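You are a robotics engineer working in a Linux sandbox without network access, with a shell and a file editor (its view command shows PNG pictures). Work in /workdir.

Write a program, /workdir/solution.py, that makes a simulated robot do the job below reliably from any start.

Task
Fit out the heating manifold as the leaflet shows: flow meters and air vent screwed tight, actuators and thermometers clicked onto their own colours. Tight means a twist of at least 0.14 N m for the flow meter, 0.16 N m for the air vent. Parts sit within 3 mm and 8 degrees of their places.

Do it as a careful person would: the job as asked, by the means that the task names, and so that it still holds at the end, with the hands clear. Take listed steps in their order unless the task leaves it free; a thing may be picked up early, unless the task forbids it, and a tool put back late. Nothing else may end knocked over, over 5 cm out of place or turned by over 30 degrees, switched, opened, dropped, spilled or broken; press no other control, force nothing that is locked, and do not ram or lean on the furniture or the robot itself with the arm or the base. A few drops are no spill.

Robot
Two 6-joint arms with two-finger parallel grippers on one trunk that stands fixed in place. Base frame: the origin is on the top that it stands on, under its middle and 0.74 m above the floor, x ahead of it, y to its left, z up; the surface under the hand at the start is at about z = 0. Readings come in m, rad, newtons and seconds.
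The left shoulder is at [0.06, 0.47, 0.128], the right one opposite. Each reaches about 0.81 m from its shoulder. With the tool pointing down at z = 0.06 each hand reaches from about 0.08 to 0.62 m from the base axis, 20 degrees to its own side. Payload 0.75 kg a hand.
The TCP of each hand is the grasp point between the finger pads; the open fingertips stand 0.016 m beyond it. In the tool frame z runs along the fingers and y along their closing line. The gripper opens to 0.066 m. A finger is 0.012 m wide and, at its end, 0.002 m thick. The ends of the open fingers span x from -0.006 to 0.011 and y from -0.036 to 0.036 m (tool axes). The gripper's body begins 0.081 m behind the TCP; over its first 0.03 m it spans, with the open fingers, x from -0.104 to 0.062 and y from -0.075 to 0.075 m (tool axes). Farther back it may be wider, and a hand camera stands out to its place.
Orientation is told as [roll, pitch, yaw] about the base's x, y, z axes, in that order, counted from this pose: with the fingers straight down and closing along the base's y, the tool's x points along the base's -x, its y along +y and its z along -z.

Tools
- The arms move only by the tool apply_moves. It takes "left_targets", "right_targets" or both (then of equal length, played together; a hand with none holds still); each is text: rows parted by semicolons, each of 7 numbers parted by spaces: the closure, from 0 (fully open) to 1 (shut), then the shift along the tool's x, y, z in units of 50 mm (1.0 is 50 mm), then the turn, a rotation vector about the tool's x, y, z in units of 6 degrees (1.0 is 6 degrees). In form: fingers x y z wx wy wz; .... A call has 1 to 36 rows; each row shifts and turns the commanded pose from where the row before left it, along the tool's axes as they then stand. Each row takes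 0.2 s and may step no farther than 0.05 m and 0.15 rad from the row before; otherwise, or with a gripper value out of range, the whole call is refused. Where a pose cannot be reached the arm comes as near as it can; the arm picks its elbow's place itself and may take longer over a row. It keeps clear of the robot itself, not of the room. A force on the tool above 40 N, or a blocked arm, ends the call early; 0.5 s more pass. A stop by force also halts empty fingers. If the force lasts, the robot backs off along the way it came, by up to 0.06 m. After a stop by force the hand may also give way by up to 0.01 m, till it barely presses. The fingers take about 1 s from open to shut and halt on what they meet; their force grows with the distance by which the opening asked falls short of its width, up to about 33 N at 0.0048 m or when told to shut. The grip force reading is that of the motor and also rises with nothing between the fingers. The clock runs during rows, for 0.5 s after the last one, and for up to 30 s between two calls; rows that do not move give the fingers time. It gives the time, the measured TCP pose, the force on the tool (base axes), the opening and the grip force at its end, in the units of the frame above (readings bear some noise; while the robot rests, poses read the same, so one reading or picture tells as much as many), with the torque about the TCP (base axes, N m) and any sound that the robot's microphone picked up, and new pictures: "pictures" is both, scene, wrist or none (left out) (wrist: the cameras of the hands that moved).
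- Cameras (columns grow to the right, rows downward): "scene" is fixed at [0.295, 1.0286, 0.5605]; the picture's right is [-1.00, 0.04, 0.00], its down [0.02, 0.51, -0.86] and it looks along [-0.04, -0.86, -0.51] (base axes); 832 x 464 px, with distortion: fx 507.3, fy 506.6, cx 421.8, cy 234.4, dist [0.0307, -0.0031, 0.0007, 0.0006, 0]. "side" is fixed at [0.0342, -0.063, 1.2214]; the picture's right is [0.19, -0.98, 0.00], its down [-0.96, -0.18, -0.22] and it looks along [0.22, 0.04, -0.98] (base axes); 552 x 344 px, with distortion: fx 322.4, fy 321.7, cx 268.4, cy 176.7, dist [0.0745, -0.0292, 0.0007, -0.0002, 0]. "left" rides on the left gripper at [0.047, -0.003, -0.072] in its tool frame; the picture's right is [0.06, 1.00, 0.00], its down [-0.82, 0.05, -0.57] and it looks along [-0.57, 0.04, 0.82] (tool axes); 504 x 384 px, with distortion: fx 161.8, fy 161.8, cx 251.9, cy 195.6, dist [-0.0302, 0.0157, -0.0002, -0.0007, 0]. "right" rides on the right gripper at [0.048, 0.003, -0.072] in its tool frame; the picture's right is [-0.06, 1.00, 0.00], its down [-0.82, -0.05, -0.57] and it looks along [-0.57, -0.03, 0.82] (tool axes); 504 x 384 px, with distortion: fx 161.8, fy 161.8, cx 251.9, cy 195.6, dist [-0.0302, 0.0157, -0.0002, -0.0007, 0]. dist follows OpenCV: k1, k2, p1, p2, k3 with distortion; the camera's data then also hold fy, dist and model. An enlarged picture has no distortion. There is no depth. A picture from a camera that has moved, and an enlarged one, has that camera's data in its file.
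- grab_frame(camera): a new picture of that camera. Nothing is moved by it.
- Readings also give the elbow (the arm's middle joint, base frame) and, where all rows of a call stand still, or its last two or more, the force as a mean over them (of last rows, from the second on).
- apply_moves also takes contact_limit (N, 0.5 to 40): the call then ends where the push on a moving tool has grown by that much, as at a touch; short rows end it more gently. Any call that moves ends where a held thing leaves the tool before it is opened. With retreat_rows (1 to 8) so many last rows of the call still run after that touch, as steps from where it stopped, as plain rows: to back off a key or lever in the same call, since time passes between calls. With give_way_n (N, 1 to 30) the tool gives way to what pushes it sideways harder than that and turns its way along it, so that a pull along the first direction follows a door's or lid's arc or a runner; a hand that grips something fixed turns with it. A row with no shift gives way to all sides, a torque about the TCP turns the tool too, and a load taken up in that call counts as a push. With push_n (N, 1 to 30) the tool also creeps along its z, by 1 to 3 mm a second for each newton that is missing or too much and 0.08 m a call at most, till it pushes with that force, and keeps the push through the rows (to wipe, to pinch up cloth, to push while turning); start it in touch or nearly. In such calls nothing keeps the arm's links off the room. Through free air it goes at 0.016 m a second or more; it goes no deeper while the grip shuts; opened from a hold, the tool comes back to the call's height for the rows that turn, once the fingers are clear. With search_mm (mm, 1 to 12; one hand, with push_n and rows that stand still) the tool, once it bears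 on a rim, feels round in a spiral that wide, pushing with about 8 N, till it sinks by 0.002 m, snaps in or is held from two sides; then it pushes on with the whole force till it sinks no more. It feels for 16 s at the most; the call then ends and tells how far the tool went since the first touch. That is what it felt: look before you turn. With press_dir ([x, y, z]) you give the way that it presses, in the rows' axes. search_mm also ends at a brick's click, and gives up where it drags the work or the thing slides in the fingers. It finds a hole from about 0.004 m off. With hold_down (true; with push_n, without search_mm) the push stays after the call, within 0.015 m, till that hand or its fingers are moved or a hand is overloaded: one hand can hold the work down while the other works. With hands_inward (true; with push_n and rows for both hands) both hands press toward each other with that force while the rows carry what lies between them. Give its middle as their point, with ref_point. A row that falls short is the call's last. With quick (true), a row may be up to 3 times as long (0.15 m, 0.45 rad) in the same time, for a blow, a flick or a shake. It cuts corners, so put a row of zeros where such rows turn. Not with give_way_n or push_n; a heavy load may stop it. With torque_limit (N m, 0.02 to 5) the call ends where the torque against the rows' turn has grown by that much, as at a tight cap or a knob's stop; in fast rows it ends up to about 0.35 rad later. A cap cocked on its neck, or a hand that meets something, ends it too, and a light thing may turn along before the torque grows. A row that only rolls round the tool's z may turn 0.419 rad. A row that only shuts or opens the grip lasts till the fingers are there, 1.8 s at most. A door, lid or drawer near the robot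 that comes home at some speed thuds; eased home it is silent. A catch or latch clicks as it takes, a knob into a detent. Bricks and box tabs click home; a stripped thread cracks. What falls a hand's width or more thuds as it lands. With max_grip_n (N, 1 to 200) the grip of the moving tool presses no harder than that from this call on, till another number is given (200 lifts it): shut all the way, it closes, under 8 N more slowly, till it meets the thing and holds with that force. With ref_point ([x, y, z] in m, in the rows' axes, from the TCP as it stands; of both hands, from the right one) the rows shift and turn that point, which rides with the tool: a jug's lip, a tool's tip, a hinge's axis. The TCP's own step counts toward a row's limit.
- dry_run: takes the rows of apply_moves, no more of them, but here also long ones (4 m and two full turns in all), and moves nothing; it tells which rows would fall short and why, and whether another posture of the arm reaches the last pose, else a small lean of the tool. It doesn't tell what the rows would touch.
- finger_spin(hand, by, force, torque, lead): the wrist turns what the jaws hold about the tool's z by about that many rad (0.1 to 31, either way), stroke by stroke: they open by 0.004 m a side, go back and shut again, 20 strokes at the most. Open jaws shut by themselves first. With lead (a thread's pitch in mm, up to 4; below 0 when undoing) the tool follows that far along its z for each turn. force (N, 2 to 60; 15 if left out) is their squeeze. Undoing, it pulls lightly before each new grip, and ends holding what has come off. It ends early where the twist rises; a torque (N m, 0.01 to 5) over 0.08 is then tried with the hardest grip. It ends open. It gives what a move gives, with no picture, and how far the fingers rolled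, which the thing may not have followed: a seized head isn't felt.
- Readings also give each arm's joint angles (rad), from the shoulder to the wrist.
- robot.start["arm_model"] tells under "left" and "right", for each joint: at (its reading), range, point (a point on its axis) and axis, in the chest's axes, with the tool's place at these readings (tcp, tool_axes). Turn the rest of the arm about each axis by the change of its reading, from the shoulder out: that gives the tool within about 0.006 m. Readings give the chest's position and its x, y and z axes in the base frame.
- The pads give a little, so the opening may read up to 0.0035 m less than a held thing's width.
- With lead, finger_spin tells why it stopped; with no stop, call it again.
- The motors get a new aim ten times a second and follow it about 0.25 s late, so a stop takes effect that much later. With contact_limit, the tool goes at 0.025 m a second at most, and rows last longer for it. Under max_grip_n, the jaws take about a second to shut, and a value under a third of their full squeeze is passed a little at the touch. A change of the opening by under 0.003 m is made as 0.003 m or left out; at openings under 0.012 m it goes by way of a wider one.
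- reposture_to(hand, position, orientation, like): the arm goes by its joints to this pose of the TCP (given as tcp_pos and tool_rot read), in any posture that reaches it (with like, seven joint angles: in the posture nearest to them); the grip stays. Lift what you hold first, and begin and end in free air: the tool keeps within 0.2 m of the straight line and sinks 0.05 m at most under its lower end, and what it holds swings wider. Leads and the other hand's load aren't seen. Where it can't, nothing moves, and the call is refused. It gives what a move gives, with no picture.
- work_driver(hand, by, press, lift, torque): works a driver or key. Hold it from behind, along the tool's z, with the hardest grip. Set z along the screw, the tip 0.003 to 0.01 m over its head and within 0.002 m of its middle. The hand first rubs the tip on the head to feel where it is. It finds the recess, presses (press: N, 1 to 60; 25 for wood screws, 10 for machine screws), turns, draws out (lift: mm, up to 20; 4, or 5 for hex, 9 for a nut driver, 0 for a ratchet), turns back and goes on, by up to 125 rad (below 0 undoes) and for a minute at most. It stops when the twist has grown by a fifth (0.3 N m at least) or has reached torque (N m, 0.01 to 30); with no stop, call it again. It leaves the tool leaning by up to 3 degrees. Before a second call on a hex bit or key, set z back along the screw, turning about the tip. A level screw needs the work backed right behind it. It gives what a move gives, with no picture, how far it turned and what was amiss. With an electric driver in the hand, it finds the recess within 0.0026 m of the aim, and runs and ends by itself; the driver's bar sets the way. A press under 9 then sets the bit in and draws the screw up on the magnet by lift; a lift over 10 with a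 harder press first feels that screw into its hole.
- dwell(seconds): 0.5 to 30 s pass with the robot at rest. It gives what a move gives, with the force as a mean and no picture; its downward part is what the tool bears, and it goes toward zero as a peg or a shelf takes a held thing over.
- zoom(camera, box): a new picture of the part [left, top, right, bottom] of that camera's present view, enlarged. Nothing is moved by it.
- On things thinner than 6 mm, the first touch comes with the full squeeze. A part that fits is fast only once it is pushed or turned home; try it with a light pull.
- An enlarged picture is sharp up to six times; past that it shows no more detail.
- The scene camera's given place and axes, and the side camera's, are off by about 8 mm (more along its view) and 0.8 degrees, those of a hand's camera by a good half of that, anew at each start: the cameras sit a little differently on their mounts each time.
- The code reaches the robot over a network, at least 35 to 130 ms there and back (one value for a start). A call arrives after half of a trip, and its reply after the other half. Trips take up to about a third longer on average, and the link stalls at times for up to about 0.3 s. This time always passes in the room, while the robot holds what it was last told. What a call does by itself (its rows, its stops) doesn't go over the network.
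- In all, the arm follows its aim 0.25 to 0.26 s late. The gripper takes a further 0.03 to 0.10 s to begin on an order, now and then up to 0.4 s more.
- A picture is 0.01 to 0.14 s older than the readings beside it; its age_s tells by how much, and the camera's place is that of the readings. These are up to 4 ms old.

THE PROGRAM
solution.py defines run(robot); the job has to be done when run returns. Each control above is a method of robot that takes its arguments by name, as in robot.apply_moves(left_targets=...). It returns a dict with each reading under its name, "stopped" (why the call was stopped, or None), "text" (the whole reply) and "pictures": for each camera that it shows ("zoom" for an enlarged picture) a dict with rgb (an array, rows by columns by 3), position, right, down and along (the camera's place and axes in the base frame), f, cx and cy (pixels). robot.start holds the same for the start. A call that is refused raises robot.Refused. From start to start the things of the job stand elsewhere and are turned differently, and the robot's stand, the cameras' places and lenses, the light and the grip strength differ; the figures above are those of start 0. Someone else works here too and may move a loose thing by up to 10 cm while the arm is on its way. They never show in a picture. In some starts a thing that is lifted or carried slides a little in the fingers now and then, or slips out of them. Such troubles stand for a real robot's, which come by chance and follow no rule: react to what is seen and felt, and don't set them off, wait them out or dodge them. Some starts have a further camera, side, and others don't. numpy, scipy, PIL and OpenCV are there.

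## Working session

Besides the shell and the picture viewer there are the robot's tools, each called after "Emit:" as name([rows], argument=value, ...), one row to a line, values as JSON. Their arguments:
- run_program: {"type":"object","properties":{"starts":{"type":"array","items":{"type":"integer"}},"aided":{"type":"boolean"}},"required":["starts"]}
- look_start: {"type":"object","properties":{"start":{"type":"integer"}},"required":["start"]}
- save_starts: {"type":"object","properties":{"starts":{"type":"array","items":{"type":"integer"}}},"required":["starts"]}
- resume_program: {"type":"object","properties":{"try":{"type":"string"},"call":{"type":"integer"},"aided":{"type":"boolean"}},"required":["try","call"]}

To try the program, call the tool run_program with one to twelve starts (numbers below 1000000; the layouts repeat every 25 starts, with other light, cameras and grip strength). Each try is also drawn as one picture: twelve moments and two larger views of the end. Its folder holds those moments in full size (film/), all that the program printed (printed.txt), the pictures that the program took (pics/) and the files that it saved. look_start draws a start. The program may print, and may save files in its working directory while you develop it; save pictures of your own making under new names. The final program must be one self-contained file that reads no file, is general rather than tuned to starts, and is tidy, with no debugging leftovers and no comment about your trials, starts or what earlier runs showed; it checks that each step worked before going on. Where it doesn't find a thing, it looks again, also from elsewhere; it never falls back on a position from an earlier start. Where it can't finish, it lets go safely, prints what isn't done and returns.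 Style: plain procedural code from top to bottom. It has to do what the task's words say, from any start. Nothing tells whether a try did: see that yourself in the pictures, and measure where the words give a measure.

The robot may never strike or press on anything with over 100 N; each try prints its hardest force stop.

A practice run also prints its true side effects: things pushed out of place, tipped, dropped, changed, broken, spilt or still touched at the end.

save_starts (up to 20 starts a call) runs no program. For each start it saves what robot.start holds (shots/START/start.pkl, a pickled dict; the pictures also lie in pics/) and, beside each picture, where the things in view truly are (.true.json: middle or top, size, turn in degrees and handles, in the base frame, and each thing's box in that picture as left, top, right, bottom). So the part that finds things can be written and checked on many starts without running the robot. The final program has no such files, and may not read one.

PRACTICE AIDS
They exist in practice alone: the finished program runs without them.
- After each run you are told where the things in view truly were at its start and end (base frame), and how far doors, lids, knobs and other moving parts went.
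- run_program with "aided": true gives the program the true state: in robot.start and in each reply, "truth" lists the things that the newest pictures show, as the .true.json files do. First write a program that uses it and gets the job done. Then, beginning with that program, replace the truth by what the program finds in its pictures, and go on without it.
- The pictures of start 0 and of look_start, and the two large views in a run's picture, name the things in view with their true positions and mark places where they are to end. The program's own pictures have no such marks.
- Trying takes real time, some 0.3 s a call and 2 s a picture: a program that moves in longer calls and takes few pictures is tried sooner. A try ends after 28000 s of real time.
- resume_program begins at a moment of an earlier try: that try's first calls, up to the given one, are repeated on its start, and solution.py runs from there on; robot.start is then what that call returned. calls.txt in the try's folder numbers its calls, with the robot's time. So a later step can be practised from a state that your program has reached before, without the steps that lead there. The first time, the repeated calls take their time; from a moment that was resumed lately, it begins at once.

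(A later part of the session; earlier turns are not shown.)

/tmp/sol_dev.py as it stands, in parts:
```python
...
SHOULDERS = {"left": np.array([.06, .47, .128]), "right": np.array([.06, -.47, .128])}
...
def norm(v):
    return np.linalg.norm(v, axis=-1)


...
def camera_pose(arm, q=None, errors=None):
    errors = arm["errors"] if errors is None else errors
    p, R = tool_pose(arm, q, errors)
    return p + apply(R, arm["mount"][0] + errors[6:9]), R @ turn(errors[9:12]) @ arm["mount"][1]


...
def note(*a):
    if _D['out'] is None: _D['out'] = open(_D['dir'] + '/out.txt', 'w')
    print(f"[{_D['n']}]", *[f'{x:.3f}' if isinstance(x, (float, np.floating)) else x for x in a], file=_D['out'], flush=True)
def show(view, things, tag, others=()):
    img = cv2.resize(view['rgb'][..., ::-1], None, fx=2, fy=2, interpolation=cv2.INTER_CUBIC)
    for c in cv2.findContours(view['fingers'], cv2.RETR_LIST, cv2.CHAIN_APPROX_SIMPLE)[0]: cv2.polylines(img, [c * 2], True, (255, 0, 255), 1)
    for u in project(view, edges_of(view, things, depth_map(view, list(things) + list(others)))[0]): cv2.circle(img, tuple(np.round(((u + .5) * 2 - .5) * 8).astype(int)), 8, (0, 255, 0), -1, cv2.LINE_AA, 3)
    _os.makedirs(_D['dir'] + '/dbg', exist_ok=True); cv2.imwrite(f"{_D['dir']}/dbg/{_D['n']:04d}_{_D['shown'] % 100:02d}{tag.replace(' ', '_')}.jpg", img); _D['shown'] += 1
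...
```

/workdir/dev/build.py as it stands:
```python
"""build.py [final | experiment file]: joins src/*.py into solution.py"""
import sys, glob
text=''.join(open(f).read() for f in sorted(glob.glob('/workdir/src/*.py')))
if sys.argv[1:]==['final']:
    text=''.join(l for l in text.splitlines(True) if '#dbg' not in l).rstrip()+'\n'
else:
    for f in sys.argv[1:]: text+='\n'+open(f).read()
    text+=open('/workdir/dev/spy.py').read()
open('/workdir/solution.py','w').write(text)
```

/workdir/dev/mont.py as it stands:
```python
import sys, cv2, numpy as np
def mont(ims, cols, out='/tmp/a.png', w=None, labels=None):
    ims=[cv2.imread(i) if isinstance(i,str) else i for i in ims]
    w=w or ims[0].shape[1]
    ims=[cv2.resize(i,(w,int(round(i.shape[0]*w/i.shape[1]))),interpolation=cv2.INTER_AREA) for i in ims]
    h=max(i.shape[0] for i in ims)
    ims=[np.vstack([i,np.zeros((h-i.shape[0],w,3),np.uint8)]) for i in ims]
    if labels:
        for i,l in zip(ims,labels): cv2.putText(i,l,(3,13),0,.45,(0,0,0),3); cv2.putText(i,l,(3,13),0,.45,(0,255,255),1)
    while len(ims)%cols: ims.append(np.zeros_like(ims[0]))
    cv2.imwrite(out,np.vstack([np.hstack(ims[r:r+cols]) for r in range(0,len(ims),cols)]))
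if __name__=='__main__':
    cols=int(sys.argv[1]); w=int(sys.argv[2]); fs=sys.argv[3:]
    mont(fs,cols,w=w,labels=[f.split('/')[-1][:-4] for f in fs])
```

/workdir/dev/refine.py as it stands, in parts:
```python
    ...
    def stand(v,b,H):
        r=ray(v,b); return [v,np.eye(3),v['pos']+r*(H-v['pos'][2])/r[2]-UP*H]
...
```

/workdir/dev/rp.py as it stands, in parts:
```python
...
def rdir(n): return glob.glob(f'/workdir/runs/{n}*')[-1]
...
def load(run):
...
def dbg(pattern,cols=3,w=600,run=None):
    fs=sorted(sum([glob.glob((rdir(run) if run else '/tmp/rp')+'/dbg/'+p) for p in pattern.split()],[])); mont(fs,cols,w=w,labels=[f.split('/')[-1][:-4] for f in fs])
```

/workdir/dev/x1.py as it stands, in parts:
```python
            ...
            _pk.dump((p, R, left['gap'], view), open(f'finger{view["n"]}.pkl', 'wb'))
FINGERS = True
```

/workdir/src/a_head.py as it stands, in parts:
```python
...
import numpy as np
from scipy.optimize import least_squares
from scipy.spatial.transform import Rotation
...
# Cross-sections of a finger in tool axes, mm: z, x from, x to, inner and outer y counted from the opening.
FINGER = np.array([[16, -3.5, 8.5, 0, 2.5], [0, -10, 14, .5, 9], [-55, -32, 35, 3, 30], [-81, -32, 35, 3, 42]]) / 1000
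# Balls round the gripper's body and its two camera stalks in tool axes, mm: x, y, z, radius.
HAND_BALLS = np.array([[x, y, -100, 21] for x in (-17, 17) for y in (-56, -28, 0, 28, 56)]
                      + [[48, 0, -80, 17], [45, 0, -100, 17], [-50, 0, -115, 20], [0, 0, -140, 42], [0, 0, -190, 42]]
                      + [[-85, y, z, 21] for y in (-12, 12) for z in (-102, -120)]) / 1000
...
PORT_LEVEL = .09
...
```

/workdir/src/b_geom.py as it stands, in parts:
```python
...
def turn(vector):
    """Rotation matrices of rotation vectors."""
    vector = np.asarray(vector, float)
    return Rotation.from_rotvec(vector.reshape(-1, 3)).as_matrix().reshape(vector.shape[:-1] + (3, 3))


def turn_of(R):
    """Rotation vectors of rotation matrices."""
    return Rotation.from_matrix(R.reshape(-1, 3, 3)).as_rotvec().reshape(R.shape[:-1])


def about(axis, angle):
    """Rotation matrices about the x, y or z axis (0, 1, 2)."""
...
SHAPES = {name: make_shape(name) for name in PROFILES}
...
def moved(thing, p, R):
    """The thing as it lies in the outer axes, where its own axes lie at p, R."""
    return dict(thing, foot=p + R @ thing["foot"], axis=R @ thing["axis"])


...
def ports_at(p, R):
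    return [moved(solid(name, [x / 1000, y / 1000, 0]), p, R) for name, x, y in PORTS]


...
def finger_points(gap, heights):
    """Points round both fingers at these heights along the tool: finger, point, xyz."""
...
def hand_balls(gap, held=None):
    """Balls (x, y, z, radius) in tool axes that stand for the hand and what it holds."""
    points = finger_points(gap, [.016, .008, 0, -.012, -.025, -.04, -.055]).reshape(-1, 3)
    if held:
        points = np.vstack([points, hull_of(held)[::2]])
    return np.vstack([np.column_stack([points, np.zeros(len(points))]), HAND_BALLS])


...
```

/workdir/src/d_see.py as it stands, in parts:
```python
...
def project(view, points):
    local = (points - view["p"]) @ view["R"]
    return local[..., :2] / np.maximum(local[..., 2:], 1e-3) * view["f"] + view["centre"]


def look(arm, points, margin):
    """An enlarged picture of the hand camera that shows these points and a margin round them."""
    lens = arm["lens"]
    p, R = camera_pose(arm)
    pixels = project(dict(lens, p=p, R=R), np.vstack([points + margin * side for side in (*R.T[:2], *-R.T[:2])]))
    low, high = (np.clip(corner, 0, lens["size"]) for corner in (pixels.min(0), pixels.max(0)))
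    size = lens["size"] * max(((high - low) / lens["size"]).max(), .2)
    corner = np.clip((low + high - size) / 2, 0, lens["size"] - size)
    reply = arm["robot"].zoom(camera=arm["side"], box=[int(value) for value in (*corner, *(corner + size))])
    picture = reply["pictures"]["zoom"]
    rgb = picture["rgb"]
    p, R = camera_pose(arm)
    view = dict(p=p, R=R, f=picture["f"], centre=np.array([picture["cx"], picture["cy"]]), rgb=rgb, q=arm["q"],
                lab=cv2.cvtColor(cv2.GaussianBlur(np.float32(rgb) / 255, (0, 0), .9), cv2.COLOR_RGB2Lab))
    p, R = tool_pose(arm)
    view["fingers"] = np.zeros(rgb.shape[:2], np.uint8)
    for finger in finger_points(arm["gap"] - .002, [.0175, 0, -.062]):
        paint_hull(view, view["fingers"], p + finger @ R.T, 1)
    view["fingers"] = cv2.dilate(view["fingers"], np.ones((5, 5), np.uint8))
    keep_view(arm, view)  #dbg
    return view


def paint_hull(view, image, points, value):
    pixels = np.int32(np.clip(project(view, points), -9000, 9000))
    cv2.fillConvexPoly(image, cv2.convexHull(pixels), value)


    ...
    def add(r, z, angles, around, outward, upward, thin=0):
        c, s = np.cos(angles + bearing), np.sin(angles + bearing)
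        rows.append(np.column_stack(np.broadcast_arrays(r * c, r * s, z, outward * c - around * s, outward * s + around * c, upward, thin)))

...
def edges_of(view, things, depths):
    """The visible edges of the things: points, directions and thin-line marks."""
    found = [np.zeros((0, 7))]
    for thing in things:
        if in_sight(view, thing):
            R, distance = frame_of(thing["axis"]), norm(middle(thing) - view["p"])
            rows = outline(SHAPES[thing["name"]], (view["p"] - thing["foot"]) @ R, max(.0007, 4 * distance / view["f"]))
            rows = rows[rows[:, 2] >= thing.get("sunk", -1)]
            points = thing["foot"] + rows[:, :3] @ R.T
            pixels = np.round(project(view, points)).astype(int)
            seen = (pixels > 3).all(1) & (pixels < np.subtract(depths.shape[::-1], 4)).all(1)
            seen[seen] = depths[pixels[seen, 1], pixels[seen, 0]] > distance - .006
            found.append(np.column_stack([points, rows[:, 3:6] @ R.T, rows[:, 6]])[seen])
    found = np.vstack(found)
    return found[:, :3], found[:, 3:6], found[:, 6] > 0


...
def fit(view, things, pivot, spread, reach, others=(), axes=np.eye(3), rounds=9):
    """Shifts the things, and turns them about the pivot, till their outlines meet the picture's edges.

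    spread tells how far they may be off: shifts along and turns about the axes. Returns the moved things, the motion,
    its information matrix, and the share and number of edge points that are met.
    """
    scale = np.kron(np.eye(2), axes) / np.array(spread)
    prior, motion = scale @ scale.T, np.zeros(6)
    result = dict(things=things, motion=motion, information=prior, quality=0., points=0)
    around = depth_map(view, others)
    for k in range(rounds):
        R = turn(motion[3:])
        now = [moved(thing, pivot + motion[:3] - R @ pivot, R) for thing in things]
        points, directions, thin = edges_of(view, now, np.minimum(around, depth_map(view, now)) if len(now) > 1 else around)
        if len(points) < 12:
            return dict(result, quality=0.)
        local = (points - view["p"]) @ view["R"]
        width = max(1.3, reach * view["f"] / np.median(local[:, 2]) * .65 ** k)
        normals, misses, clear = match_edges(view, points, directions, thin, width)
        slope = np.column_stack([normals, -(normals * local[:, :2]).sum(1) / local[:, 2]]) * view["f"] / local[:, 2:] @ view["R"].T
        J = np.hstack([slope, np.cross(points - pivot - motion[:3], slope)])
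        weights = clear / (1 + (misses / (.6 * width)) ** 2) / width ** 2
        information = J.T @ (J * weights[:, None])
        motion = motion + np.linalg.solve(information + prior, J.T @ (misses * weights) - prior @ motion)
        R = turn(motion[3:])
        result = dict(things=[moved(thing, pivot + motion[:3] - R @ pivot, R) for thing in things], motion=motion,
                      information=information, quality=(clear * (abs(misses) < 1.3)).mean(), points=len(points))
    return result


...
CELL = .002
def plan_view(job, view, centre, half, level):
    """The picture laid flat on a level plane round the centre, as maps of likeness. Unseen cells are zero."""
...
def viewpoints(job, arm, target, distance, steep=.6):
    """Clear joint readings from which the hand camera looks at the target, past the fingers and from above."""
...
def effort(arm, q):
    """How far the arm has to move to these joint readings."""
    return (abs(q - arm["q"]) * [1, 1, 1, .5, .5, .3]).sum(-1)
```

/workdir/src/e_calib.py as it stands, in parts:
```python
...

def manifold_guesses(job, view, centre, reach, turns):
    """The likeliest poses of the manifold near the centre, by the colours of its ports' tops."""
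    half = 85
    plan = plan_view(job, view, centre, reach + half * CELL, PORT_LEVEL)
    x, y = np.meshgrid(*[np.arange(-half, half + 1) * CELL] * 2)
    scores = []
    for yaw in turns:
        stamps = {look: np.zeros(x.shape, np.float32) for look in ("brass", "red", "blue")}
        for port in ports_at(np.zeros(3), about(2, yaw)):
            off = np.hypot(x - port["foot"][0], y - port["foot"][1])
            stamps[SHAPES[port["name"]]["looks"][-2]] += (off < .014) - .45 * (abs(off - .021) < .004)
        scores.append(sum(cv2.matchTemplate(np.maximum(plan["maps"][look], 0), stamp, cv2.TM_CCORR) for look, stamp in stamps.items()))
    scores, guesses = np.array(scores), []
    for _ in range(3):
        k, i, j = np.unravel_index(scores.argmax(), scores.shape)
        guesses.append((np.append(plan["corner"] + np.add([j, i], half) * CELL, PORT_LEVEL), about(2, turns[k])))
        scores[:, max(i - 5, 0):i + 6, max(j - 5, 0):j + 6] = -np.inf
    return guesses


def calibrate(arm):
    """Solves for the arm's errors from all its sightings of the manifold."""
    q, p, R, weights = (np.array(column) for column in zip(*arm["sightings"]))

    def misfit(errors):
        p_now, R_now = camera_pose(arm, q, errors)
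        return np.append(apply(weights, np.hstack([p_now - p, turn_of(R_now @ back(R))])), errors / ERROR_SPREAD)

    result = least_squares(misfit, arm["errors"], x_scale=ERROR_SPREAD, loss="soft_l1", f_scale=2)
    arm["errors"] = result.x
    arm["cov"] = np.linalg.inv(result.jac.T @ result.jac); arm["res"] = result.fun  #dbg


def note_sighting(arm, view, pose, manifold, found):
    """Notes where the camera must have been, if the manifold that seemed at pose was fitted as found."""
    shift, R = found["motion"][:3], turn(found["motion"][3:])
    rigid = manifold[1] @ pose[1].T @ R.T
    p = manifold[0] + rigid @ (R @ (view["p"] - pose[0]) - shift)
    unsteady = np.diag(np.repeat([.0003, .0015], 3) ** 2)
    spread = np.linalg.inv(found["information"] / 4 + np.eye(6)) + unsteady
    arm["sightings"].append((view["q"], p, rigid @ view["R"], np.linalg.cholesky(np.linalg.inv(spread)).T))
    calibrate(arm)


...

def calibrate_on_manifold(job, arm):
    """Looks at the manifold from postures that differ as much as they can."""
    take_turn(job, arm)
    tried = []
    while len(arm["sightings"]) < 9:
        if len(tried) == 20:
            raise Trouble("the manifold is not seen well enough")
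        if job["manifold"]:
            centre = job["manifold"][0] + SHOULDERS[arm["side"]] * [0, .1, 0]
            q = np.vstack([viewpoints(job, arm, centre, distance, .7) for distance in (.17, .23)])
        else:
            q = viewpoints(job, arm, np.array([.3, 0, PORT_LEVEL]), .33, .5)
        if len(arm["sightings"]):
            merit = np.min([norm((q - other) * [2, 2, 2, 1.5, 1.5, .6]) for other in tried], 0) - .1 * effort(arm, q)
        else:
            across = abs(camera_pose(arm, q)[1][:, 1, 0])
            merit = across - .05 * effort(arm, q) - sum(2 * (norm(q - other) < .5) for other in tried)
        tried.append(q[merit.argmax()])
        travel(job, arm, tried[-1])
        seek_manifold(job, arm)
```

View /tmp/a.png

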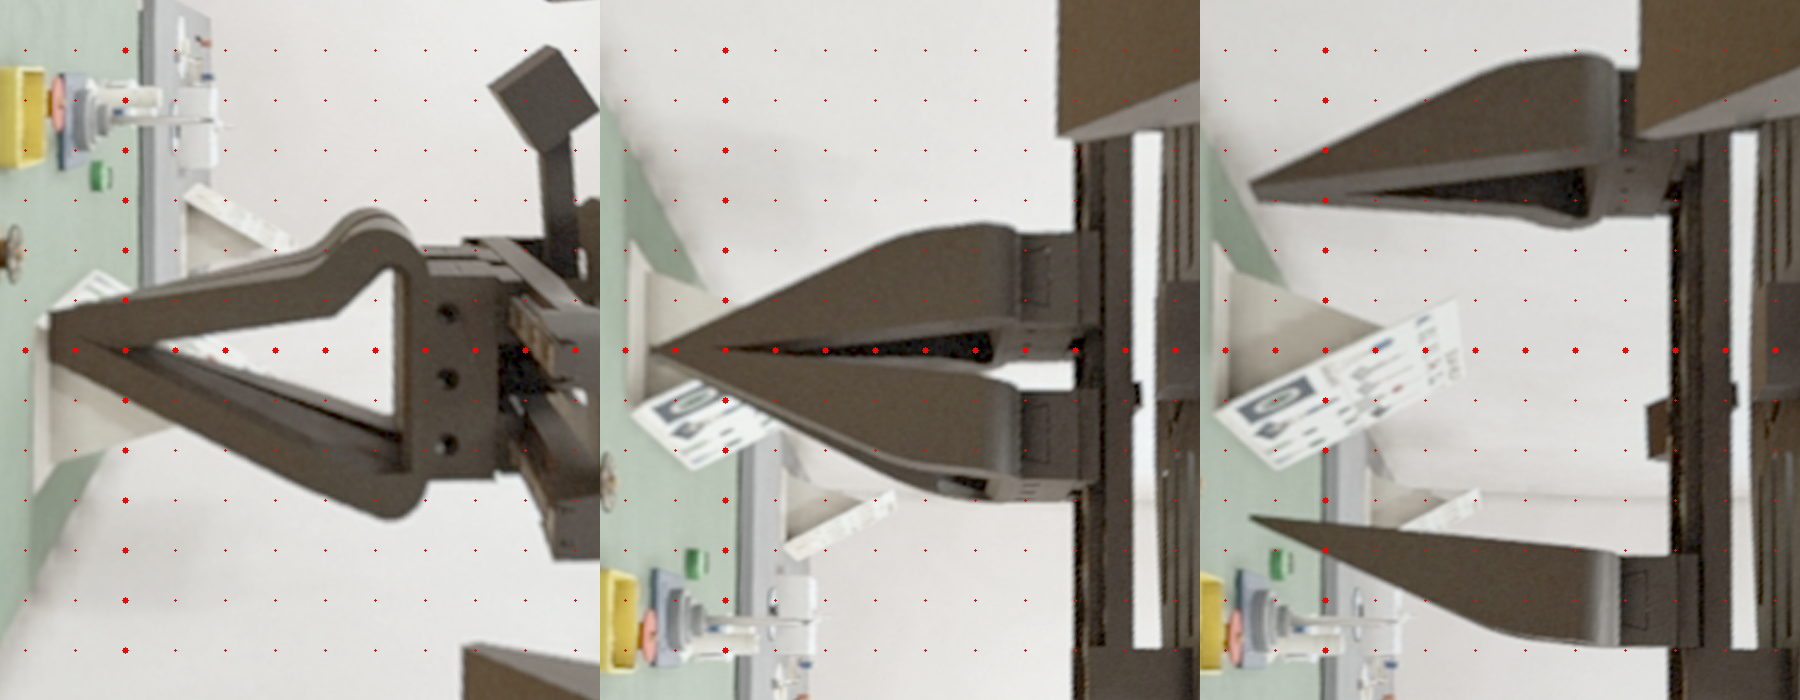

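```bash
cd /workdir; python3 - <<'E'
f='src/a_head.py'; s=open(f).read()
import re
a=s.index('FINGER ='); b=s.index('# Balls round')
s=s[:a]+'''FINGER = np.array([[15.5, -2.5, 8, 0, 1.5], [0, -9.5, 10.5, 1.5, 9], [-35, -25.5, 18, 5, 24], [-52, -33, 27, 7, 26.5],
                   [-72, -26, 21, 8, 26]]) / 1000
'''+s[b:]
s=s.replace('[[x, y, -100, 21] for x in (-17, 17) for y in (-56, -28, 0, 28, 56)]','[[x, y, -95, 22] for x in (-14, 8) for y in (-56, -28, 0, 28, 56)]')
s=s.replace('[[48, 0, -80, 17], [45, 0, -100, 17],','[[50, 0, -83, 16], [30, 0, -100, 17],')
open(f,'w').write(s)
f='src/b_geom.py'; s=open(f).read()
s=s.replace('[.016, .008, 0, -.012, -.025, -.04, -.055]','[.0155, .008, 0, -.011, -.023, -.036, -.052]')
open(f,'w').write(s)
f='src/d_see.py'; s=open(f).read()
s=s.replace('''    for finger in finger_points(arm["gap"] - .002, [.0175, 0, -.062]):
        paint_hull(view, view["fingers"], p + finger @ R.T, 1)
''','''    for heights in ([.0165, 0, -.035], [-.035, -.052, -.062]):
        for finger in finger_points(arm["gap"] - .001, heights):
            paint_hull(view, view["fingers"], p + finger @ R.T, 1)
''')
open(f,'w').write(s)
f='src/e_calib.py'; s=open(f).read()
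a=s.index('def manifold_guesses'); b=s.index('def calibrate(arm)')
s=s[:a]+'''def guess_ports(job, view, centre, reach, headings):
    """The likeliest places of the ports near the centre, by the colours of their tops."""
    half, loose = 85, 6
    plan = plan_view(job, view, centre, reach + half * CELL, PORT_LEVEL)
    off = np.hypot(*np.mgrid[-12:13, -12:13]) * CELL
    kernel = np.float32((off < .014) - .45 * (abs(off - .021) < .004))
    tops = {look: cv2.filter2D(np.maximum(plan["maps"][look], 0), -1, kernel) for look in ("brass", "red", "blue")}
    strain = (np.mgrid[-loose:loose + 1, -loose:loose + 1] ** 2).sum(0) * .8
    nearby = {look: grey_dilation(top, structure=-strain) for look, top in tops.items()}
    span, layouts, scores = len(plan["seen"]) - 2 * half, [], []
    for heading in headings:
        layouts.append([(SHAPES[port["name"]]["looks"][-2], *np.round(port["foot"][1::-1] / CELL + half).astype(int))
                        for port in ports_at(np.zeros(3), about(2, heading))])
        scores.append(sum(nearby[look][i:i + span, j:j + span] for look, i, j in layouts[-1]))
    scores = np.array(scores)
    for _ in range(3):
        k, row, column = np.unravel_index(scores.argmax(), scores.shape)
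        scores[:, max(row - 8, 0):row + 9, max(column - 8, 0):column + 9] = -np.inf
        ports = ports_at(np.append(plan["corner"] + np.add([column, row], half) * CELL, PORT_LEVEL), about(2, headings[k]))
        spots, weights = [], []
        for look, i, j in layouts[k]:
            window = tops[look][row + i - loose:row + i + loose + 1, column + j - loose:column + j + loose + 1] - strain / 2
            di, dj = np.unravel_index(window.argmax(), window.shape)
            spots.append(np.append(plan["corner"] + np.array([column + j + dj - loose, row + i + di - loose]) * CELL, PORT_LEVEL))
            weights.append([np.clip(window.max() / 60 - .4, 0, .6)])
        from_eye, pixels = np.array([port["foot"] for port in ports]) - view["p"], project(view, np.array(spots))

        def misfit(motion):
            now = project(view, view["p"] + motion[:3] + from_eye @ turn(motion[3:]).T)
            return np.concatenate([((now - pixels) * weights).ravel(), motion[:3] / .02, motion[3:] / .07])

        motion = least_squares(misfit, np.zeros(6), x_scale=.01, loss="cauchy").x
        R = turn(motion[3:])
        yield [moved(port, view["p"] + motion[:3] - R @ view["p"], R) for port in ports]


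def pose_of(ports):
    """The manifold's pose from its ports."""
    spots, plain = (np.array([port["foot"] for port in some[:8]]) for some in (ports, ports_at(np.zeros(3), np.eye(3))))
    return spots.mean(0), Rotation.align_vectors(spots - spots.mean(0), plain)[0].as_matrix()


'''+s[b:]
a=s.index('def note_sighting'); b=s.index('def calibrate_on_manifold')
s=s[:a]+'''def note_sighting(job, arm, view, found):
    """Notes where the camera must have been to see the manifold as it was found, and calibrates anew."""
    p, R = pose_of(found["things"])
    rigid = job["manifold"][1] @ R.T
    spread = np.linalg.inv(found["information"] / 4 + np.eye(6)) + np.diag(np.repeat([.0003, .0015], 3) ** 2)
    arm["sightings"].append([view["q"], job["manifold"][0] + rigid @ (view["p"] - p), rigid @ view["R"],
                             np.linalg.cholesky(np.linalg.inv(spread)).T])
    calibrate(arm)


def seek_manifold(job, arm):
    """Looks for the manifold in a wide picture and calibrates on it if it is seen."""
    known = job["manifold"]
    centre, R = known or (np.array([.3, 0, PORT_LEVEL]), np.eye(3))
    reach, headings = (.04, np.arange(-9, 10, 3)) if known else (.2, np.arange(-24, 25, 3))
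    view = look(arm, np.array([port["foot"] for port in ports_at(centre, R)]), reach)
    for ports in guess_ports(job, view, centre, reach, turn_of(R)[2] + np.radians(headings)):
        for slack in (.004, .002):
            found = fit(view, ports, view["p"], [.03] * 3 + [.08] * 3, slack, rounds=7)
            ports = found["things"]
        note("seek", arm["side"], found["quality"], found["points"], (pose_of(ports)[0] - centre) * 1000); show(view, ports, "seek")  #dbg
        if found["quality"] > .7 and found["points"] > 200:
            p, R = pose_of(ports)
            job["manifold"] = known or (np.append(p[:2], PORT_LEVEL), about(2, turn_of(R)[2]))
            note_sighting(job, arm, view, found)
            return


'''+s[b:]
s+='''def anchor_to_base(job, arm):
    """Shifts the manifold's place so that this arm's base stands where it is known to stand."""
    shift = arm["errors"][12:15] * [1, 1, 0]
    job["manifold"] = job["manifold"][0] - shift, job["manifold"][1]
    for sighting in arm["sightings"]:
        sighting[1] = sighting[1] - shift
    calibrate(arm)


'''
open(f,'w').write(s)
f='src/a_head.py'; s=open(f).read()
s=s.replace('from scipy.optimize','from scipy.ndimage import grey_dilation\nfrom scipy.optimize')
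open(f,'w').write(s)
E
cat > /tmp/t.py <<'E'
from rp import *
calls,views,view=load('011'); job=pickle.load(open(rdir('011')+'/job_cal.pkl','rb'))
t=_tm.time()
for n in (3,5,7,26,28,30,32,34,36,39):
    arm,v=view(n); seek_manifold(dict(job,manifold=None) if n==3 else job,arm)
print(_tm.time()-t)
E
./py /tmp/t.py; cat /tmp/rp/out.txt
```

```text
Traceback (most recent call last):
  File "/tmp/t.py", line 3, in <module>
    t=_tm.time()
      ^^^
NameError: name '_tm' is not defined
cat: /tmp/rp/out.txt: No such file or directory
```

```bash
cd /workdir; echo "import time, os" >> dev/rp.py; sed -i 's/_tm\./time./g' /tmp/t.py; ./py /tmp/t.py; cat /tmp/rp/out.txt
```

```text
4.645864009857178
[3] seek left 0.818 313 [ -29.43 -115.51    9.33]
[5] seek left 0.884 533 [ 1.46  8.5  -2.65]
[7] seek left 0.843 443 [-1.25 -1.51 -0.21]
[26] seek right 0.282 464 [-8.66 22.14  1.38]
[26] seek right 0.613 481 [-11.36 -34.98   4.14]
[26] seek right 0.337 484 [-7.84 19.43 -3.09]
[28] seek right 0.796 524 [-13.96  11.78  -6.37]
[30] seek right 0.774 469 [-9.31  7.54 -6.25]
[32] seek right 0.799 531 [ -4.02  -6.13 -15.44]
[34] seek right 0.647 445 [ 0.57  9.67 -2.62]
[34] seek right 0.479 405 [ -8.96 -44.09  -3.07]
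[34] seek right 0.794 447 [ 0.87  9.35 -1.58]
[36] seek right 0.810 457 [-8.86 17.74  4.25]
[39] seek right 0.805 283 [-0.49  4.02  0.03]
```

```bash
cd /workdir; ./py -c "
from rp import *
dbg('0026* 0034*',3,600)"
```

```text
(no output)
```

View /tmp/a.png

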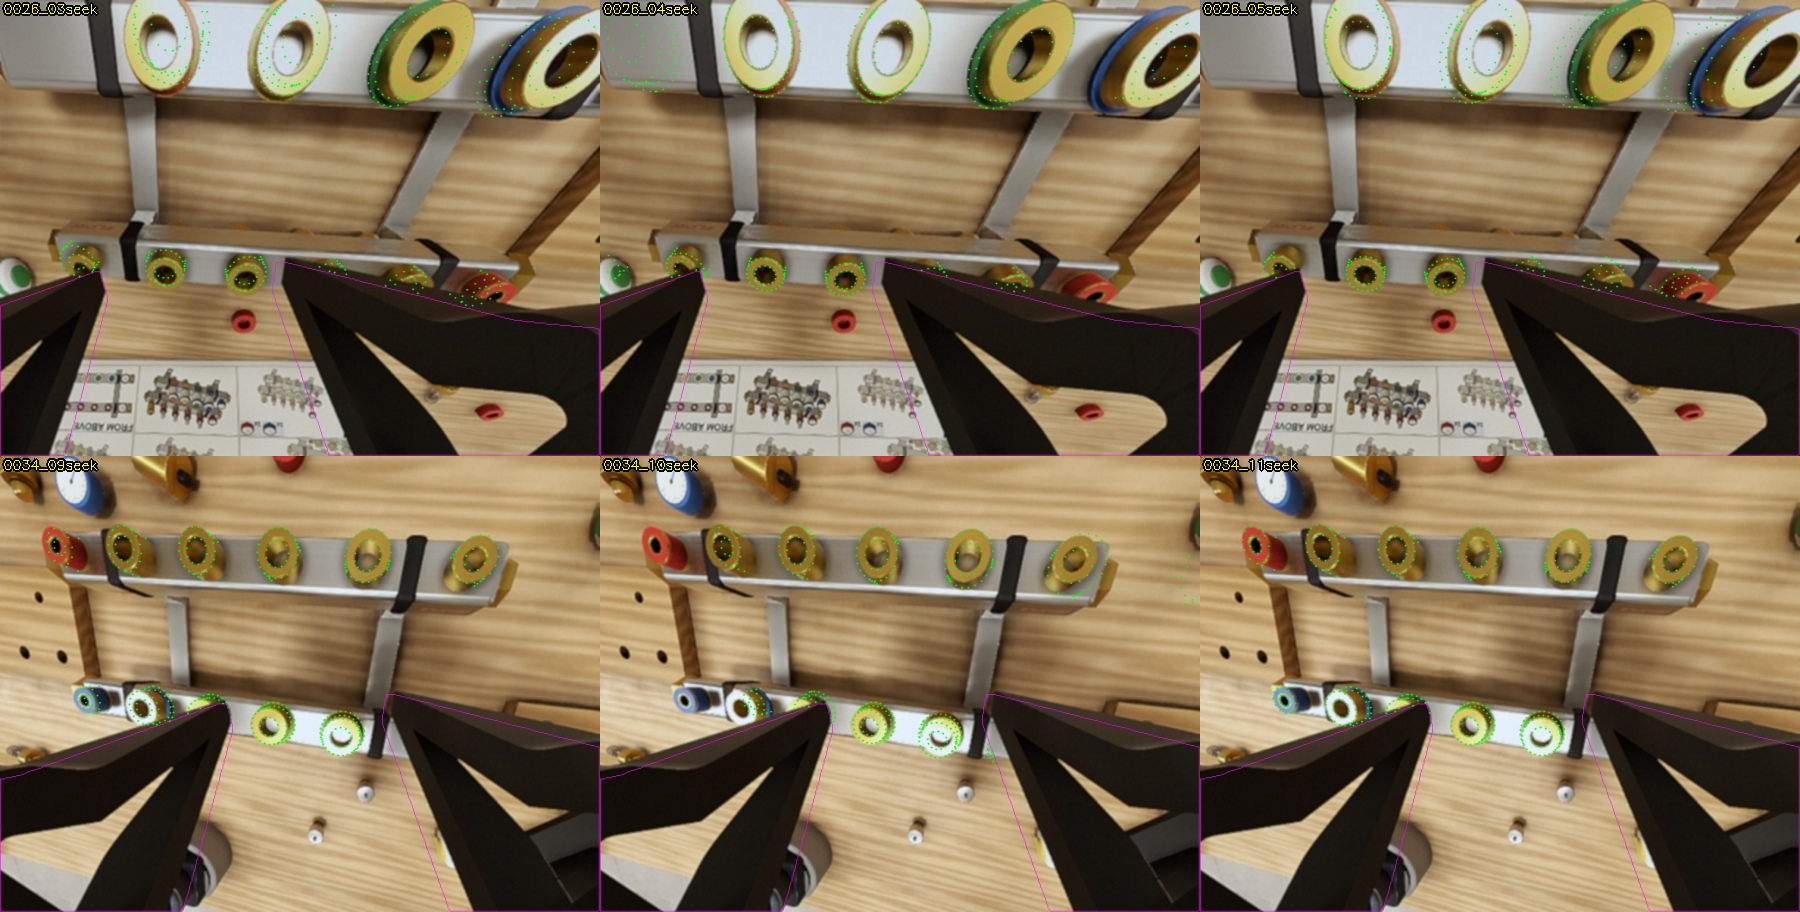

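```bash
cd /workdir; python3 - <<'E'
f='src/d_see.py'; s=open(f).read()
s=s.replace('''points, directions and thin-line marks."""
    found = [np.zeros((0, 7))]
    for thing in things:''','''points, directions, thin-line marks, and whose they are."""
    found = [np.zeros((0, 8))]
    for index, thing in enumerate(things):''')
s=s.replace('rows[:, 6]])[seen])','rows[:, 6], np.full(len(rows), index)])[seen])')
s=s.replace('found[:, 6] > 0\n','found[:, 6] > 0, found[:, 7].astype(int)\n')
s=s.replace('points, directions, thin = edges_of','points, directions, thin, owners = edges_of')
s=s.replace('''        result = dict(things=[moved(thing, pivot + motion[:3] - R @ pivot, R) for thing in things], motion=motion,
                      information=information, quality=(clear * (abs(misses) < 1.3)).mean(), points=len(points))''','''        met = clear * (abs(misses) < 1.3)
        result = dict(things=[moved(thing, pivot + motion[:3] - R @ pivot, R) for thing in things], motion=motion,
                      information=information, quality=met.mean(), points=len(points),
                      weakest=((np.bincount(owners, met) + 4) / (np.bincount(owners) + 4)).min())''')
s=s.replace('quality=0., points=0)','quality=0., points=0, weakest=0.)')
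s=s.replace('''and the share and number of edge points that are met.''','''the number of edge points, and the share of them that is met, in all and by the weakest thing.''')
open(f,'w').write(s)
f='src/e_calib.py'; s=open(f).read()
s=s.replace('if found["quality"] > .7 and found["points"] > 200:','if found["quality"] > .68 and found["weakest"] > .35 and found["points"] > 200:')
s=s.replace('note("seek", arm["side"], found["quality"], ','note("seek", arm["side"], found["quality"], found["weakest"], ')
a=s.index('        if job["manifold"]:\n            centre'); b=s.index('        tried.append')
s=s[:a]+'''        centre = job["manifold"][0] if job["manifold"] else np.array([.3, 0, PORT_LEVEL])
        if arm["sightings"]:
            q = np.vstack([viewpoints(job, arm, centre + SHOULDERS[arm["side"]] * [0, .1, 0], distance, .7) for distance in (.17, .23)])
            merit = np.min([norm((q - other) * [2, 2, 2, 1.5, 1.5, .6]) for other in tried], 0) - .1 * effort(arm, q)
        else:
            q = np.vstack([viewpoints(job, arm, centre, distance, .6) for distance in (.27, .33)])
            merit = abs(camera_pose(arm, q)[1][:, 1, 0]) - .05 * effort(arm, q) - sum(2 * (norm(q - other) < .5) for other in tried)
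'''+s[b:]
open(f,'w').write(s)
f='dev/x1.py'; s=open(f).read()
s=s.replace("        calibrate_on_manifold(job, arm)\n","        calibrate_on_manifold(job, arm)\n        if arm['side'] == 'left': anchor_to_base(job, arm)\n").replace('FINGERS = True','FINGERS = False')
open(f,'w').write(s)
E
python3 dev/build.py dev/x1.py
```

```text
(no output)
```

Emit:
run_program(starts=[1,2,3,5,7], aided=true)

```text
start 1: the program ran to its end; ended at 155 s after 76 calls; force stops 0; side effects: none; picture: runs/012_start1/film.png
truly, at the start (base frame, m): locking collar middle [0.113, -0.011, 0.007], turned -47.0 degrees; locking collar middle [0.248, 0.38, 0.007], turned -59.0 degrees; locking collar middle [0.561, 0.086, 0.007], turned 111.0 degrees; locking collar middle [0.441, 0.152, 0.007], turned -56.0 degrees; valve insert middle [0.422, -0.602, 0.016], turned 123.0 degrees; valve insert middle [0.217, -0.495, 0.016], turned -175.0 degrees; valve insert middle [0.286, -0.297, 0.016], turned -100.0 degrees; valve insert middle [0.453, -0.252, 0.016], turned -148.0 degrees; yellow actuator middle [0.396, -0.401, 0.02], turned 170.0 degrees; blue actuator middle [0.167, -0.266, 0.02], turned 19.0 degrees; green actuator middle [0.257, -0.648, 0.02], turned -115.0 degrees; orange actuator middle [0.492, -0.417, 0.02], turned 144.0 degrees; flow meter middle [0.485, 0.336, 0.011], turned 106.0 degrees; flow meter middle [0.175, 0.16, 0.011], turned -128.0 degrees; flow meter middle [0.147, 0.256, 0.011], turned -151.0 degrees; flow meter middle [0.477, 0.052, 0.011], turned -36.0 degrees
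truly, at the end (base frame, m): locking collar middle [0.113, -0.011, 0.007], turned -47.0 degrees; locking collar middle [0.248, 0.38, 0.007], turned -59.0 degrees; locking collar middle [0.561, 0.086, 0.007], turned 111.0 degrees; locking collar middle [0.441, 0.152, 0.007], turned -56.0 degrees; valve insert middle [0.422, -0.602, 0.016], turned 123.0 degrees; valve insert middle [0.217, -0.495, 0.016], turned -175.0 degrees; valve insert middle [0.286, -0.297, 0.016], turned -100.0 degrees; valve insert middle [0.453, -0.252, 0.016], turned -148.0 degrees; yellow actuator middle [0.396, -0.401, 0.02], turned 170.0 degrees; blue actuator middle [0.167, -0.266, 0.02], turned 19.0 degrees; green actuator middle [0.257, -0.648, 0.02], turned -115.0 degrees; orange actuator middle [0.492, -0.417, 0.02], turned 144.0 degrees; flow meter middle [0.485, 0.336, 0.011], turned 106.0 degrees; flow meter middle [0.175, 0.16, 0.011], turned -128.0 degrees; flow meter middle [0.147, 0.256, 0.011], turned -151.0 degrees; flow meter middle [0.477, 0.052, 0.011], turned -36.0 degrees

start 2: the program ran to its end; ended at 164 s after 74 calls; force stops 0; side effects: none; picture: runs/012_start2/film.png
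truly, at the start (base frame, m): locking collar middle [0.468, 0.12, 0.007], turned 55.0 degrees; locking collar middle [0.479, 0.218, 0.007], turned -104.0 degrees; locking collar middle [0.603, 0.359, 0.007], turned 32.0 degrees; locking collar middle [0.5, 0.327, 0.007], turned 23.0 degrees; valve insert middle [0.225, -0.276, 0.016], turned 170.0 degrees; valve insert middle [0.37, -0.424, 0.016], turned 83.0 degrees; valve insert middle [0.202, -0.113, 0.016], turned -29.0 degrees; valve insert middle [0.376, -0.249, 0.016], turned -144.0 degrees; yellow actuator middle [0.415, -0.331, 0.02], turned 61.0 degrees; blue actuator middle [0.397, -0.578, 0.02], turned -17.0 degrees; green actuator middle [0.233, -0.549, 0.02], turned 142.0 degrees; orange actuator middle [0.481, -0.013, 0.02], turned -119.0 degrees; flow meter middle [0.19, 0.035, 0.011], turned -11.0 degrees; flow meter middle [0.383, 0.162, 0.011], turned 50.0 degrees; flow meter middle [0.098, 0.185, 0.011], turned 158.0 degrees; flow meter middle [0.336, 0.457, 0.011], turned -10.0 degrees
truly, at the end (base frame, m): locking collar middle [0.468, 0.12, 0.007], turned 55.0 degrees; locking collar middle [0.479, 0.218, 0.007], turned -104.0 degrees; locking collar middle [0.603, 0.359, 0.007], turned 32.0 degrees; locking collar middle [0.5, 0.327, 0.007], turned 23.0 degrees; valve insert middle [0.225, -0.276, 0.016], turned 170.0 degrees; valve insert middle [0.37, -0.424, 0.016], turned 83.0 degrees; valve insert middle [0.202, -0.113, 0.016], turned -29.0 degrees; valve insert middle [0.376, -0.249, 0.016], turned -144.0 degrees; yellow actuator middle [0.415, -0.331, 0.02], turned 61.0 degrees; blue actuator middle [0.397, -0.578, 0.02], turned -17.0 degrees; green actuator middle [0.233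, -0.549, 0.02], turned 142.0 degrees; orange actuator middle [0.481, -0.013, 0.02], turned -119.0 degrees; flow meter middle [0.19, 0.035, 0.011], turned -11.0 degrees; flow meter middle [0.383, 0.162, 0.011], turned 50.0 degrees; flow meter middle [0.098, 0.185, 0.011], turned 158.0 degrees; flow meter middle [0.336, 0.457, 0.011], turned -10.0 degrees

start 3: the program ran to its end; ended at 170 s after 73 calls; force stops 0; side effects: none; picture: runs/012_start3/film.png
truly, at the start (base frame, m): locking collar middle [0.397, 0.201, 0.007], turned -55.0 degrees; locking collar middle [0.481, 0.036, 0.007], turned -73.0 degrees; locking collar middle [0.396, -0.106, 0.007], turned -178.0 degrees; locking collar middle [0.411, 0.016, 0.007], turned -96.0 degrees; valve insert middle [0.412, -0.383, 0.016], turned 90.0 degrees; valve insert middle [0.38, -0.609, 0.016], turned 136.0 degrees; valve insert middle [0.498, -0.577, 0.016], turned -125.0 degrees; valve insert middle [0.369, -0.4, 0.016], turned -118.0 degrees; yellow actuator middle [0.316, -0.49, 0.02], turned -32.0 degrees; blue actuator middle [0.237, -0.696, 0.02], turned -93.0 degrees; green actuator middle [0.406, -0.323, 0.02], turned -82.0 degrees; orange actuator middle [0.123, -0.32, 0.02], turned -5.0 degrees; flow meter middle [0.147, 0.281, 0.011], turned -5.0 degrees; flow meter middle [0.222, 0.357, 0.011], turned 141.0 degrees; flow meter middle [0.373, 0.358, 0.011], turned 39.0 degrees; flow meter middle [0.045, -0.091, 0.011], turned -62.0 degrees
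truly, at the end (base frame, m): locking collar middle [0.397, 0.201, 0.007], turned -55.0 degrees; locking collar middle [0.481, 0.036, 0.007], turned -73.0 degrees; locking collar middle [0.396, -0.106, 0.007], turned -178.0 degrees; locking collar middle [0.411, 0.016, 0.007], turned -96.0 degrees; valve insert middle [0.412, -0.383, 0.016], turned 90.0 degrees; valve insert middle [0.38, -0.609, 0.016], turned 136.0 degrees; valve insert middle [0.498, -0.577, 0.016], turned -125.0 degrees; valve insert middle [0.369, -0.4, 0.016], turned -118.0 degrees; yellow actuator middle [0.316, -0.49, 0.02], turned -32.0 degrees; blue actuator middle [0.237, -0.696, 0.02], turned -93.0 degrees; green actuator middle [0.406, -0.323, 0.02], turned -82.0 degrees; orange actuator middle [0.123, -0.32, 0.02], turned -5.0 degrees; flow meter middle [0.147, 0.281, 0.011], turned -5.0 degrees; flow meter middle [0.222, 0.357, 0.011], turned 141.0 degrees; flow meter middle [0.373, 0.358, 0.011], turned 39.0 degrees; flow meter middle [0.045, -0.091, 0.011], turned -62.0 degrees

start 5: the program ran to its end; ended at 174 s after 81 calls; force stops 0; side effects: none; picture: runs/012_start5/film.png
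truly, at the start (base frame, m): locking collar middle [0.507, 0.343, 0.007], turned -106.0 degrees; locking collar middle [0.365, 0.3, 0.007], turned 45.0 degrees; locking collar middle [0.438, 0.353, 0.007], turned -34.0 degrees; locking collar middle [0.409, 0.172, 0.007], turned -94.0 degrees; valve insert middle [0.326, -0.393, 0.016], turned -171.0 degrees; valve insert middle [0.067, -0.202, 0.016], turned 124.0 degrees; valve insert middle [0.239, -0.231, 0.016], turned 106.0 degrees; valve insert middle [0.482, -0.29, 0.016], turned -5.0 degrees; yellow actuator middle [0.026, -0.307, 0.02], turned 81.0 degrees; blue actuator middle [0.33, -0.323, 0.02], turned -11.0 degrees; green actuator middle [0.198, -0.556, 0.02], turned -80.0 degrees; orange actuator middle [0.342, -0.234, 0.02], turned 96.0 degrees; flow meter middle [0.286, 0.498, 0.011], turned -170.0 degrees; flow meter middle [0.034, 0.218, 0.011], turned 160.0 degrees; flow meter middle [0.315, 0.304, 0.011], turned -25.0 degrees; flow meter middle [0.376, 0.524, 0.011], turned -23.0 degrees
truly, at the end (base frame, m): locking collar middle [0.507, 0.343, 0.007], turned -106.0 degrees; locking collar middle [0.365, 0.3, 0.007], turned 45.0 degrees; locking collar middle [0.438, 0.353, 0.007], turned -34.0 degrees; locking collar middle [0.409, 0.172, 0.007], turned -94.0 degrees; valve insert middle [0.326, -0.393, 0.016], turned -171.0 degrees; valve insert middle [0.067, -0.202, 0.016], turned 124.0 degrees; valve insert middle [0.239, -0.231, 0.016], turned 106.0 degrees; valve insert middle [0.482, -0.29, 0.016], turned -5.0 degrees; yellow actuator middle [0.026, -0.307, 0.02], turned 81.0 degrees; blue actuator middle [0.33, -0.323, 0.02], turned -11.0 degrees; green actuator middle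 [0.198, -0.556, 0.02], turned -80.0 degrees; orange actuator middle [0.342, -0.234, 0.02], turned 96.0 degrees; flow meter middle [0.286, 0.498, 0.011], turned -170.0 degrees; flow meter middle [0.034, 0.218, 0.011], turned 160.0 degrees; flow meter middle [0.315, 0.304, 0.011], turned -25.0 degrees; flow meter middle [0.376, 0.524, 0.011], turned -23.0 degrees

start 7: the program ran to its end; ended at 142 s after 74 calls; force stops 0; side effects: none; picture: runs/012_start7/film.png
truly, at the start (base frame, m): locking collar middle [0.45, 0.544, 0.007], turned -145.0 degrees; locking collar middle [0.598, 0.39, 0.007], turned -136.0 degrees; locking collar middle [0.182, 0.368, 0.007], turned -38.0 degrees; locking collar middle [0.5, 0.278, 0.007], turned 130.0 degrees; valve insert middle [0.284, -0.487, 0.016], turned 12.0 degrees; valve insert middle [0.458, -0.111, 0.016], turned -75.0 degrees; valve insert middle [0.462, -0.033, 0.016], turned 118.0 degrees; valve insert middle [0.448, -0.288, 0.016], turned 178.0 degrees; yellow actuator middle [0.516, -0.387, 0.02], turned -64.0 degrees; blue actuator middle [0.378, -0.257, 0.02], turned 71.0 degrees; green actuator middle [0.514, -0.272, 0.02], turned -158.0 degrees; orange actuator middle [0.086, -0.257, 0.02], turned -83.0 degrees; flow meter middle [0.432, 0.373, 0.011], turned 76.0 degrees; flow meter middle [0.082, 0.086, 0.011], turned -54.0 degrees; flow meter middle [0.47, 0.219, 0.011], turned 48.0 degrees; flow meter middle [0.147, 0.188, 0.011], turned 143.0 degrees
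truly, at the end (base frame, m): locking collar middle [0.45, 0.544, 0.007], turned -145.0 degrees; locking collar middle [0.598, 0.39, 0.007], turned -136.0 degrees; locking collar middle [0.182, 0.368, 0.007], turned -38.0 degrees; locking collar middle [0.5, 0.278, 0.007], turned 130.0 degrees; valve insert middle [0.284, -0.487, 0.016], turned 12.0 degrees; valve insert middle [0.458, -0.111, 0.016], turned -75.0 degrees; valve insert middle [0.462, -0.033, 0.016], turned 118.0 degrees; valve insert middle [0.448, -0.288, 0.016], turned 178.0 degrees; yellow actuator middle [0.516, -0.387, 0.02], turned -64.0 degrees; blue actuator middle [0.378, -0.257, 0.02], turned 71.0 degrees; green actuator middle [0.514, -0.272, 0.02], turned -158.0 degrees; orange actuator middle [0.086, -0.257, 0.02], turned -83.0 degrees; flow meter middle [0.432, 0.373, 0.011], turned 76.0 degrees; flow meter middle [0.082, 0.086, 0.011], turned -54.0 degrees; flow meter middle [0.47, 0.219, 0.011], turned 48.0 degrees; flow meter middle [0.147, 0.188, 0.011], turned 143.0 degrees
```

```bash
cd /workdir; for d in runs/012*; do echo $d; grep seek $d/out.txt | awk '{printf "%s/%s ", $4,$5}'; echo; grep -v "seek\|survey\|saved" $d/out.txt | cut -c1-200; done
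```

```text
runs/012_start1
0.685/0.479 0.893/0.805 0.879/0.733 0.839/0.718 0.876/0.827 0.884/0.705 0.857/0.823 0.849/0.747 0.839/0.806 0.855/0.822 0.845/0.748 0.872/0.809 0.780/0.675 0.812/0.772 0.809/0.580 0.880/0.847 0.889/0.820 0.874/0.814 
[22] [ 315.12 -101.75   90.  ] errors [  5.14   4.94   9.29 -41.42  20.18  -2.81  -2.4    3.73   1.42   8.35  -3.87  -0.66   0.15   0.05  -1.9   -0.64 -12.61   0.01]
[22] sd [4.34 5.96 2.47 1.2  1.75 9.06 0.35 0.56 0.54 2.02 1.87 7.93 2.25 1.26 1.43 4.72 3.65 1.  ] rms 0.941
[46] [ 315.12 -101.75   90.  ] errors [ -8.     1.75  -1.88   9.59  25.54 -14.25   0.06  -2.89  -2.91   0.54   4.09   0.33  -7.37  -3.34  -2.02  -2.12  -5.07  -0.01]
[46] sd [4.45 4.16 2.   1.   1.82 9.14 0.42 0.55 0.5  1.74 1.81 7.92 1.55 1.19 1.12 3.29 3.37 1.  ] rms 0.296
[76] real s 109.194 cpu 8.734
runs/012_start2
0.749/0.711 0.817/0.706 0.818/0.777 0.859/0.752 0.829/0.782 0.847/0.781 0.846/0.792 0.846/0.776 0.820/0.675 0.869/0.745 0.889/0.824 0.833/0.715 0.838/0.673 0.901/0.837 0.858/0.680 0.876/0.806 0.828/0.694 0.861/0.793 
[23] [377.57 -19.62  90.  ] errors [ 98.34   3.77  -6.3   -5.09 -14.19  99.33   2.06  -0.78   1.08  -4.84   1.95   1.19  -0.36  -0.29  -2.49  -0.62  -3.4    0.06]
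[23] sd [3.57 5.59 1.95 1.21 1.62 8.81 0.29 0.51 0.51 1.41 1.34 7.97 1.51 1.26 1.25 3.83 4.38 1.  ] rms 0.326
[44] [377.57 -19.62  90.  ] errors [ 71.96   2.49  -2.88  60.36   0.57 -35.86  -1.55   4.15   4.83  -1.89   0.92  -1.17  92.24   2.83  -2.49  -0.87  -8.29   0.05]
[44] sd [3.22 4.4  2.02 1.02 1.57 8.6  0.31 0.47 0.38 1.41 1.49 7.96 1.33 0.77 1.03 3.49 3.01 1.  ] rms 0.306
[74] real s 108.433 cpu 8.512
runs/012_start3
0.824/0.785 0.763/0.426 0.859/0.708 0.867/0.776 0.881/0.785 0.826/0.685 0.809/0.672 0.829/0.694 0.862/0.755 0.845/0.801 0.841/0.799 0.843/0.808 0.857/0.794 0.797/0.416 0.800/0.694 0.866/0.828 0.826/0.635 0.836/0.779 
[23] [ 270.27 -150.64   90.  ] errors [-10.19   2.97   1.71  -7.65 -17.96 -19.16  -0.87  -0.76   0.5    3.27   5.55  -0.09   0.21   0.09  -1.66   3.73  -8.93  -0.01]
[23] sd [4.18 6.3  2.7  1.46 1.98 9.05 0.32 0.51 0.72 1.58 1.54 7.92 2.38 1.08 1.47 5.36 3.61 1.  ] rms 0.490
[43] [ 270.27 -150.64   90.  ] errors [-19.22   3.69  -0.58   2.11 -47.15 -62.37   2.82   0.2   -1.07  -0.79 -10.05  -0.75 -19.86   2.23  -2.19  -2.65  -8.24  -0.02]
[43] sd [3.37 3.66 2.18 0.9  1.67 8.63 0.31 0.5  0.46 1.36 1.4  7.93 1.01 0.8  0.87 2.52 2.9  1.  ] rms 0.416
[73] real s 114.507 cpu 8.819
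runs/012_start5
0.860/0.820 0.568/0.276 0.637/0.389 0.862/0.794 0.557/0.271 0.546/0.313 0.863/0.778 0.861/0.774 0.855/0.729 0.814/0.691 0.819/0.614 0.810/0.770 0.818/0.689 0.848/0.773 0.831/0.761 0.859/0.597 0.586/0.363 0.694/0.238 0.457/0.321 0.657/0.392 0.716/0.225 0.642/0.389 0.847/0.760 0.887/0.841 0.745/0.577 0.835/0.791 0.852/0.790 0.826/0.699 0.862/0.771 0.871/0.714 
[25] [200.49  -4.5   90.  ] errors [-33.59  -0.74   0.39 -24.84  27.57 -39.6   -4.51  -0.03  13.63 -14.11 -10.18  -0.44   0.19   0.07  -2.32  -0.24  -4.24  -0.03]
[25] sd [3.26 4.71 1.94 1.03 1.47 8.62 0.26 0.48 0.47 1.62 1.25 7.93 1.36 0.7  0.96 3.91 2.98 1.  ] rms 0.377
[51] [200.49  -4.5   90.  ] errors [-43.21   3.06   3.67   2.79 -13.99 -32.38   1.24   2.28  -5.45   1.32  -1.5   -0.81 -46.22   0.27  -2.36   1.58  -8.58  -0.04]
[51] sd [3.82 5.38 2.02 1.3  1.73 8.81 0.29 0.51 0.4  1.65 1.43 7.93 1.67 0.81 1.13 4.46 3.24 1.  ] rms 0.467
[81] real s 122.577 cpu 11.900
runs/012_start7
0.781/0.703 0.819/0.684 0.862/0.803 0.882/0.817 0.858/0.755 0.863/0.741 0.792/0.692 0.826/0.752 0.675/0.212 0.507/0.129 0.816/0.549 0.864/0.764 0.859/0.671 0.856/0.701 0.905/0.810 0.844/0.737 0.876/0.829 0.877/0.805 0.873/0.848 0.903/0.846 
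[21] [301.78 -11.52  90.  ] errors [-40.65   0.66  -0.01 -30.46  -2.84 -48.73  -3.51  -3.11   5.58   5.37  -8.57   0.     0.34   0.21  -2.16  -0.97  -4.29  -0.04]
[21] sd [3.93 4.93 2.02 1.03 1.65 8.78 0.34 0.51 0.48 1.68 1.65 7.93 1.69 1.07 1.13 3.85 3.34 1.  ] rms 0.333
[43] [301.78 -11.52  90.  ] errors [-40.3   -3.13   0.36 -41.07 -38.09 -40.64   0.17  -0.38  -4.55   1.05   6.62  -0.44 -54.46   3.5   -2.7   -1.6   -0.38  -0.04]
[43] sd [3.48 4.74 1.84 1.01 1.62 8.59 0.44 0.51 0.44 1.5  1.85 7.92 1.48 1.06 1.09 3.72 3.37 1.  ] rms 0.293
[74] real s 100.699 cpu 8.887
```

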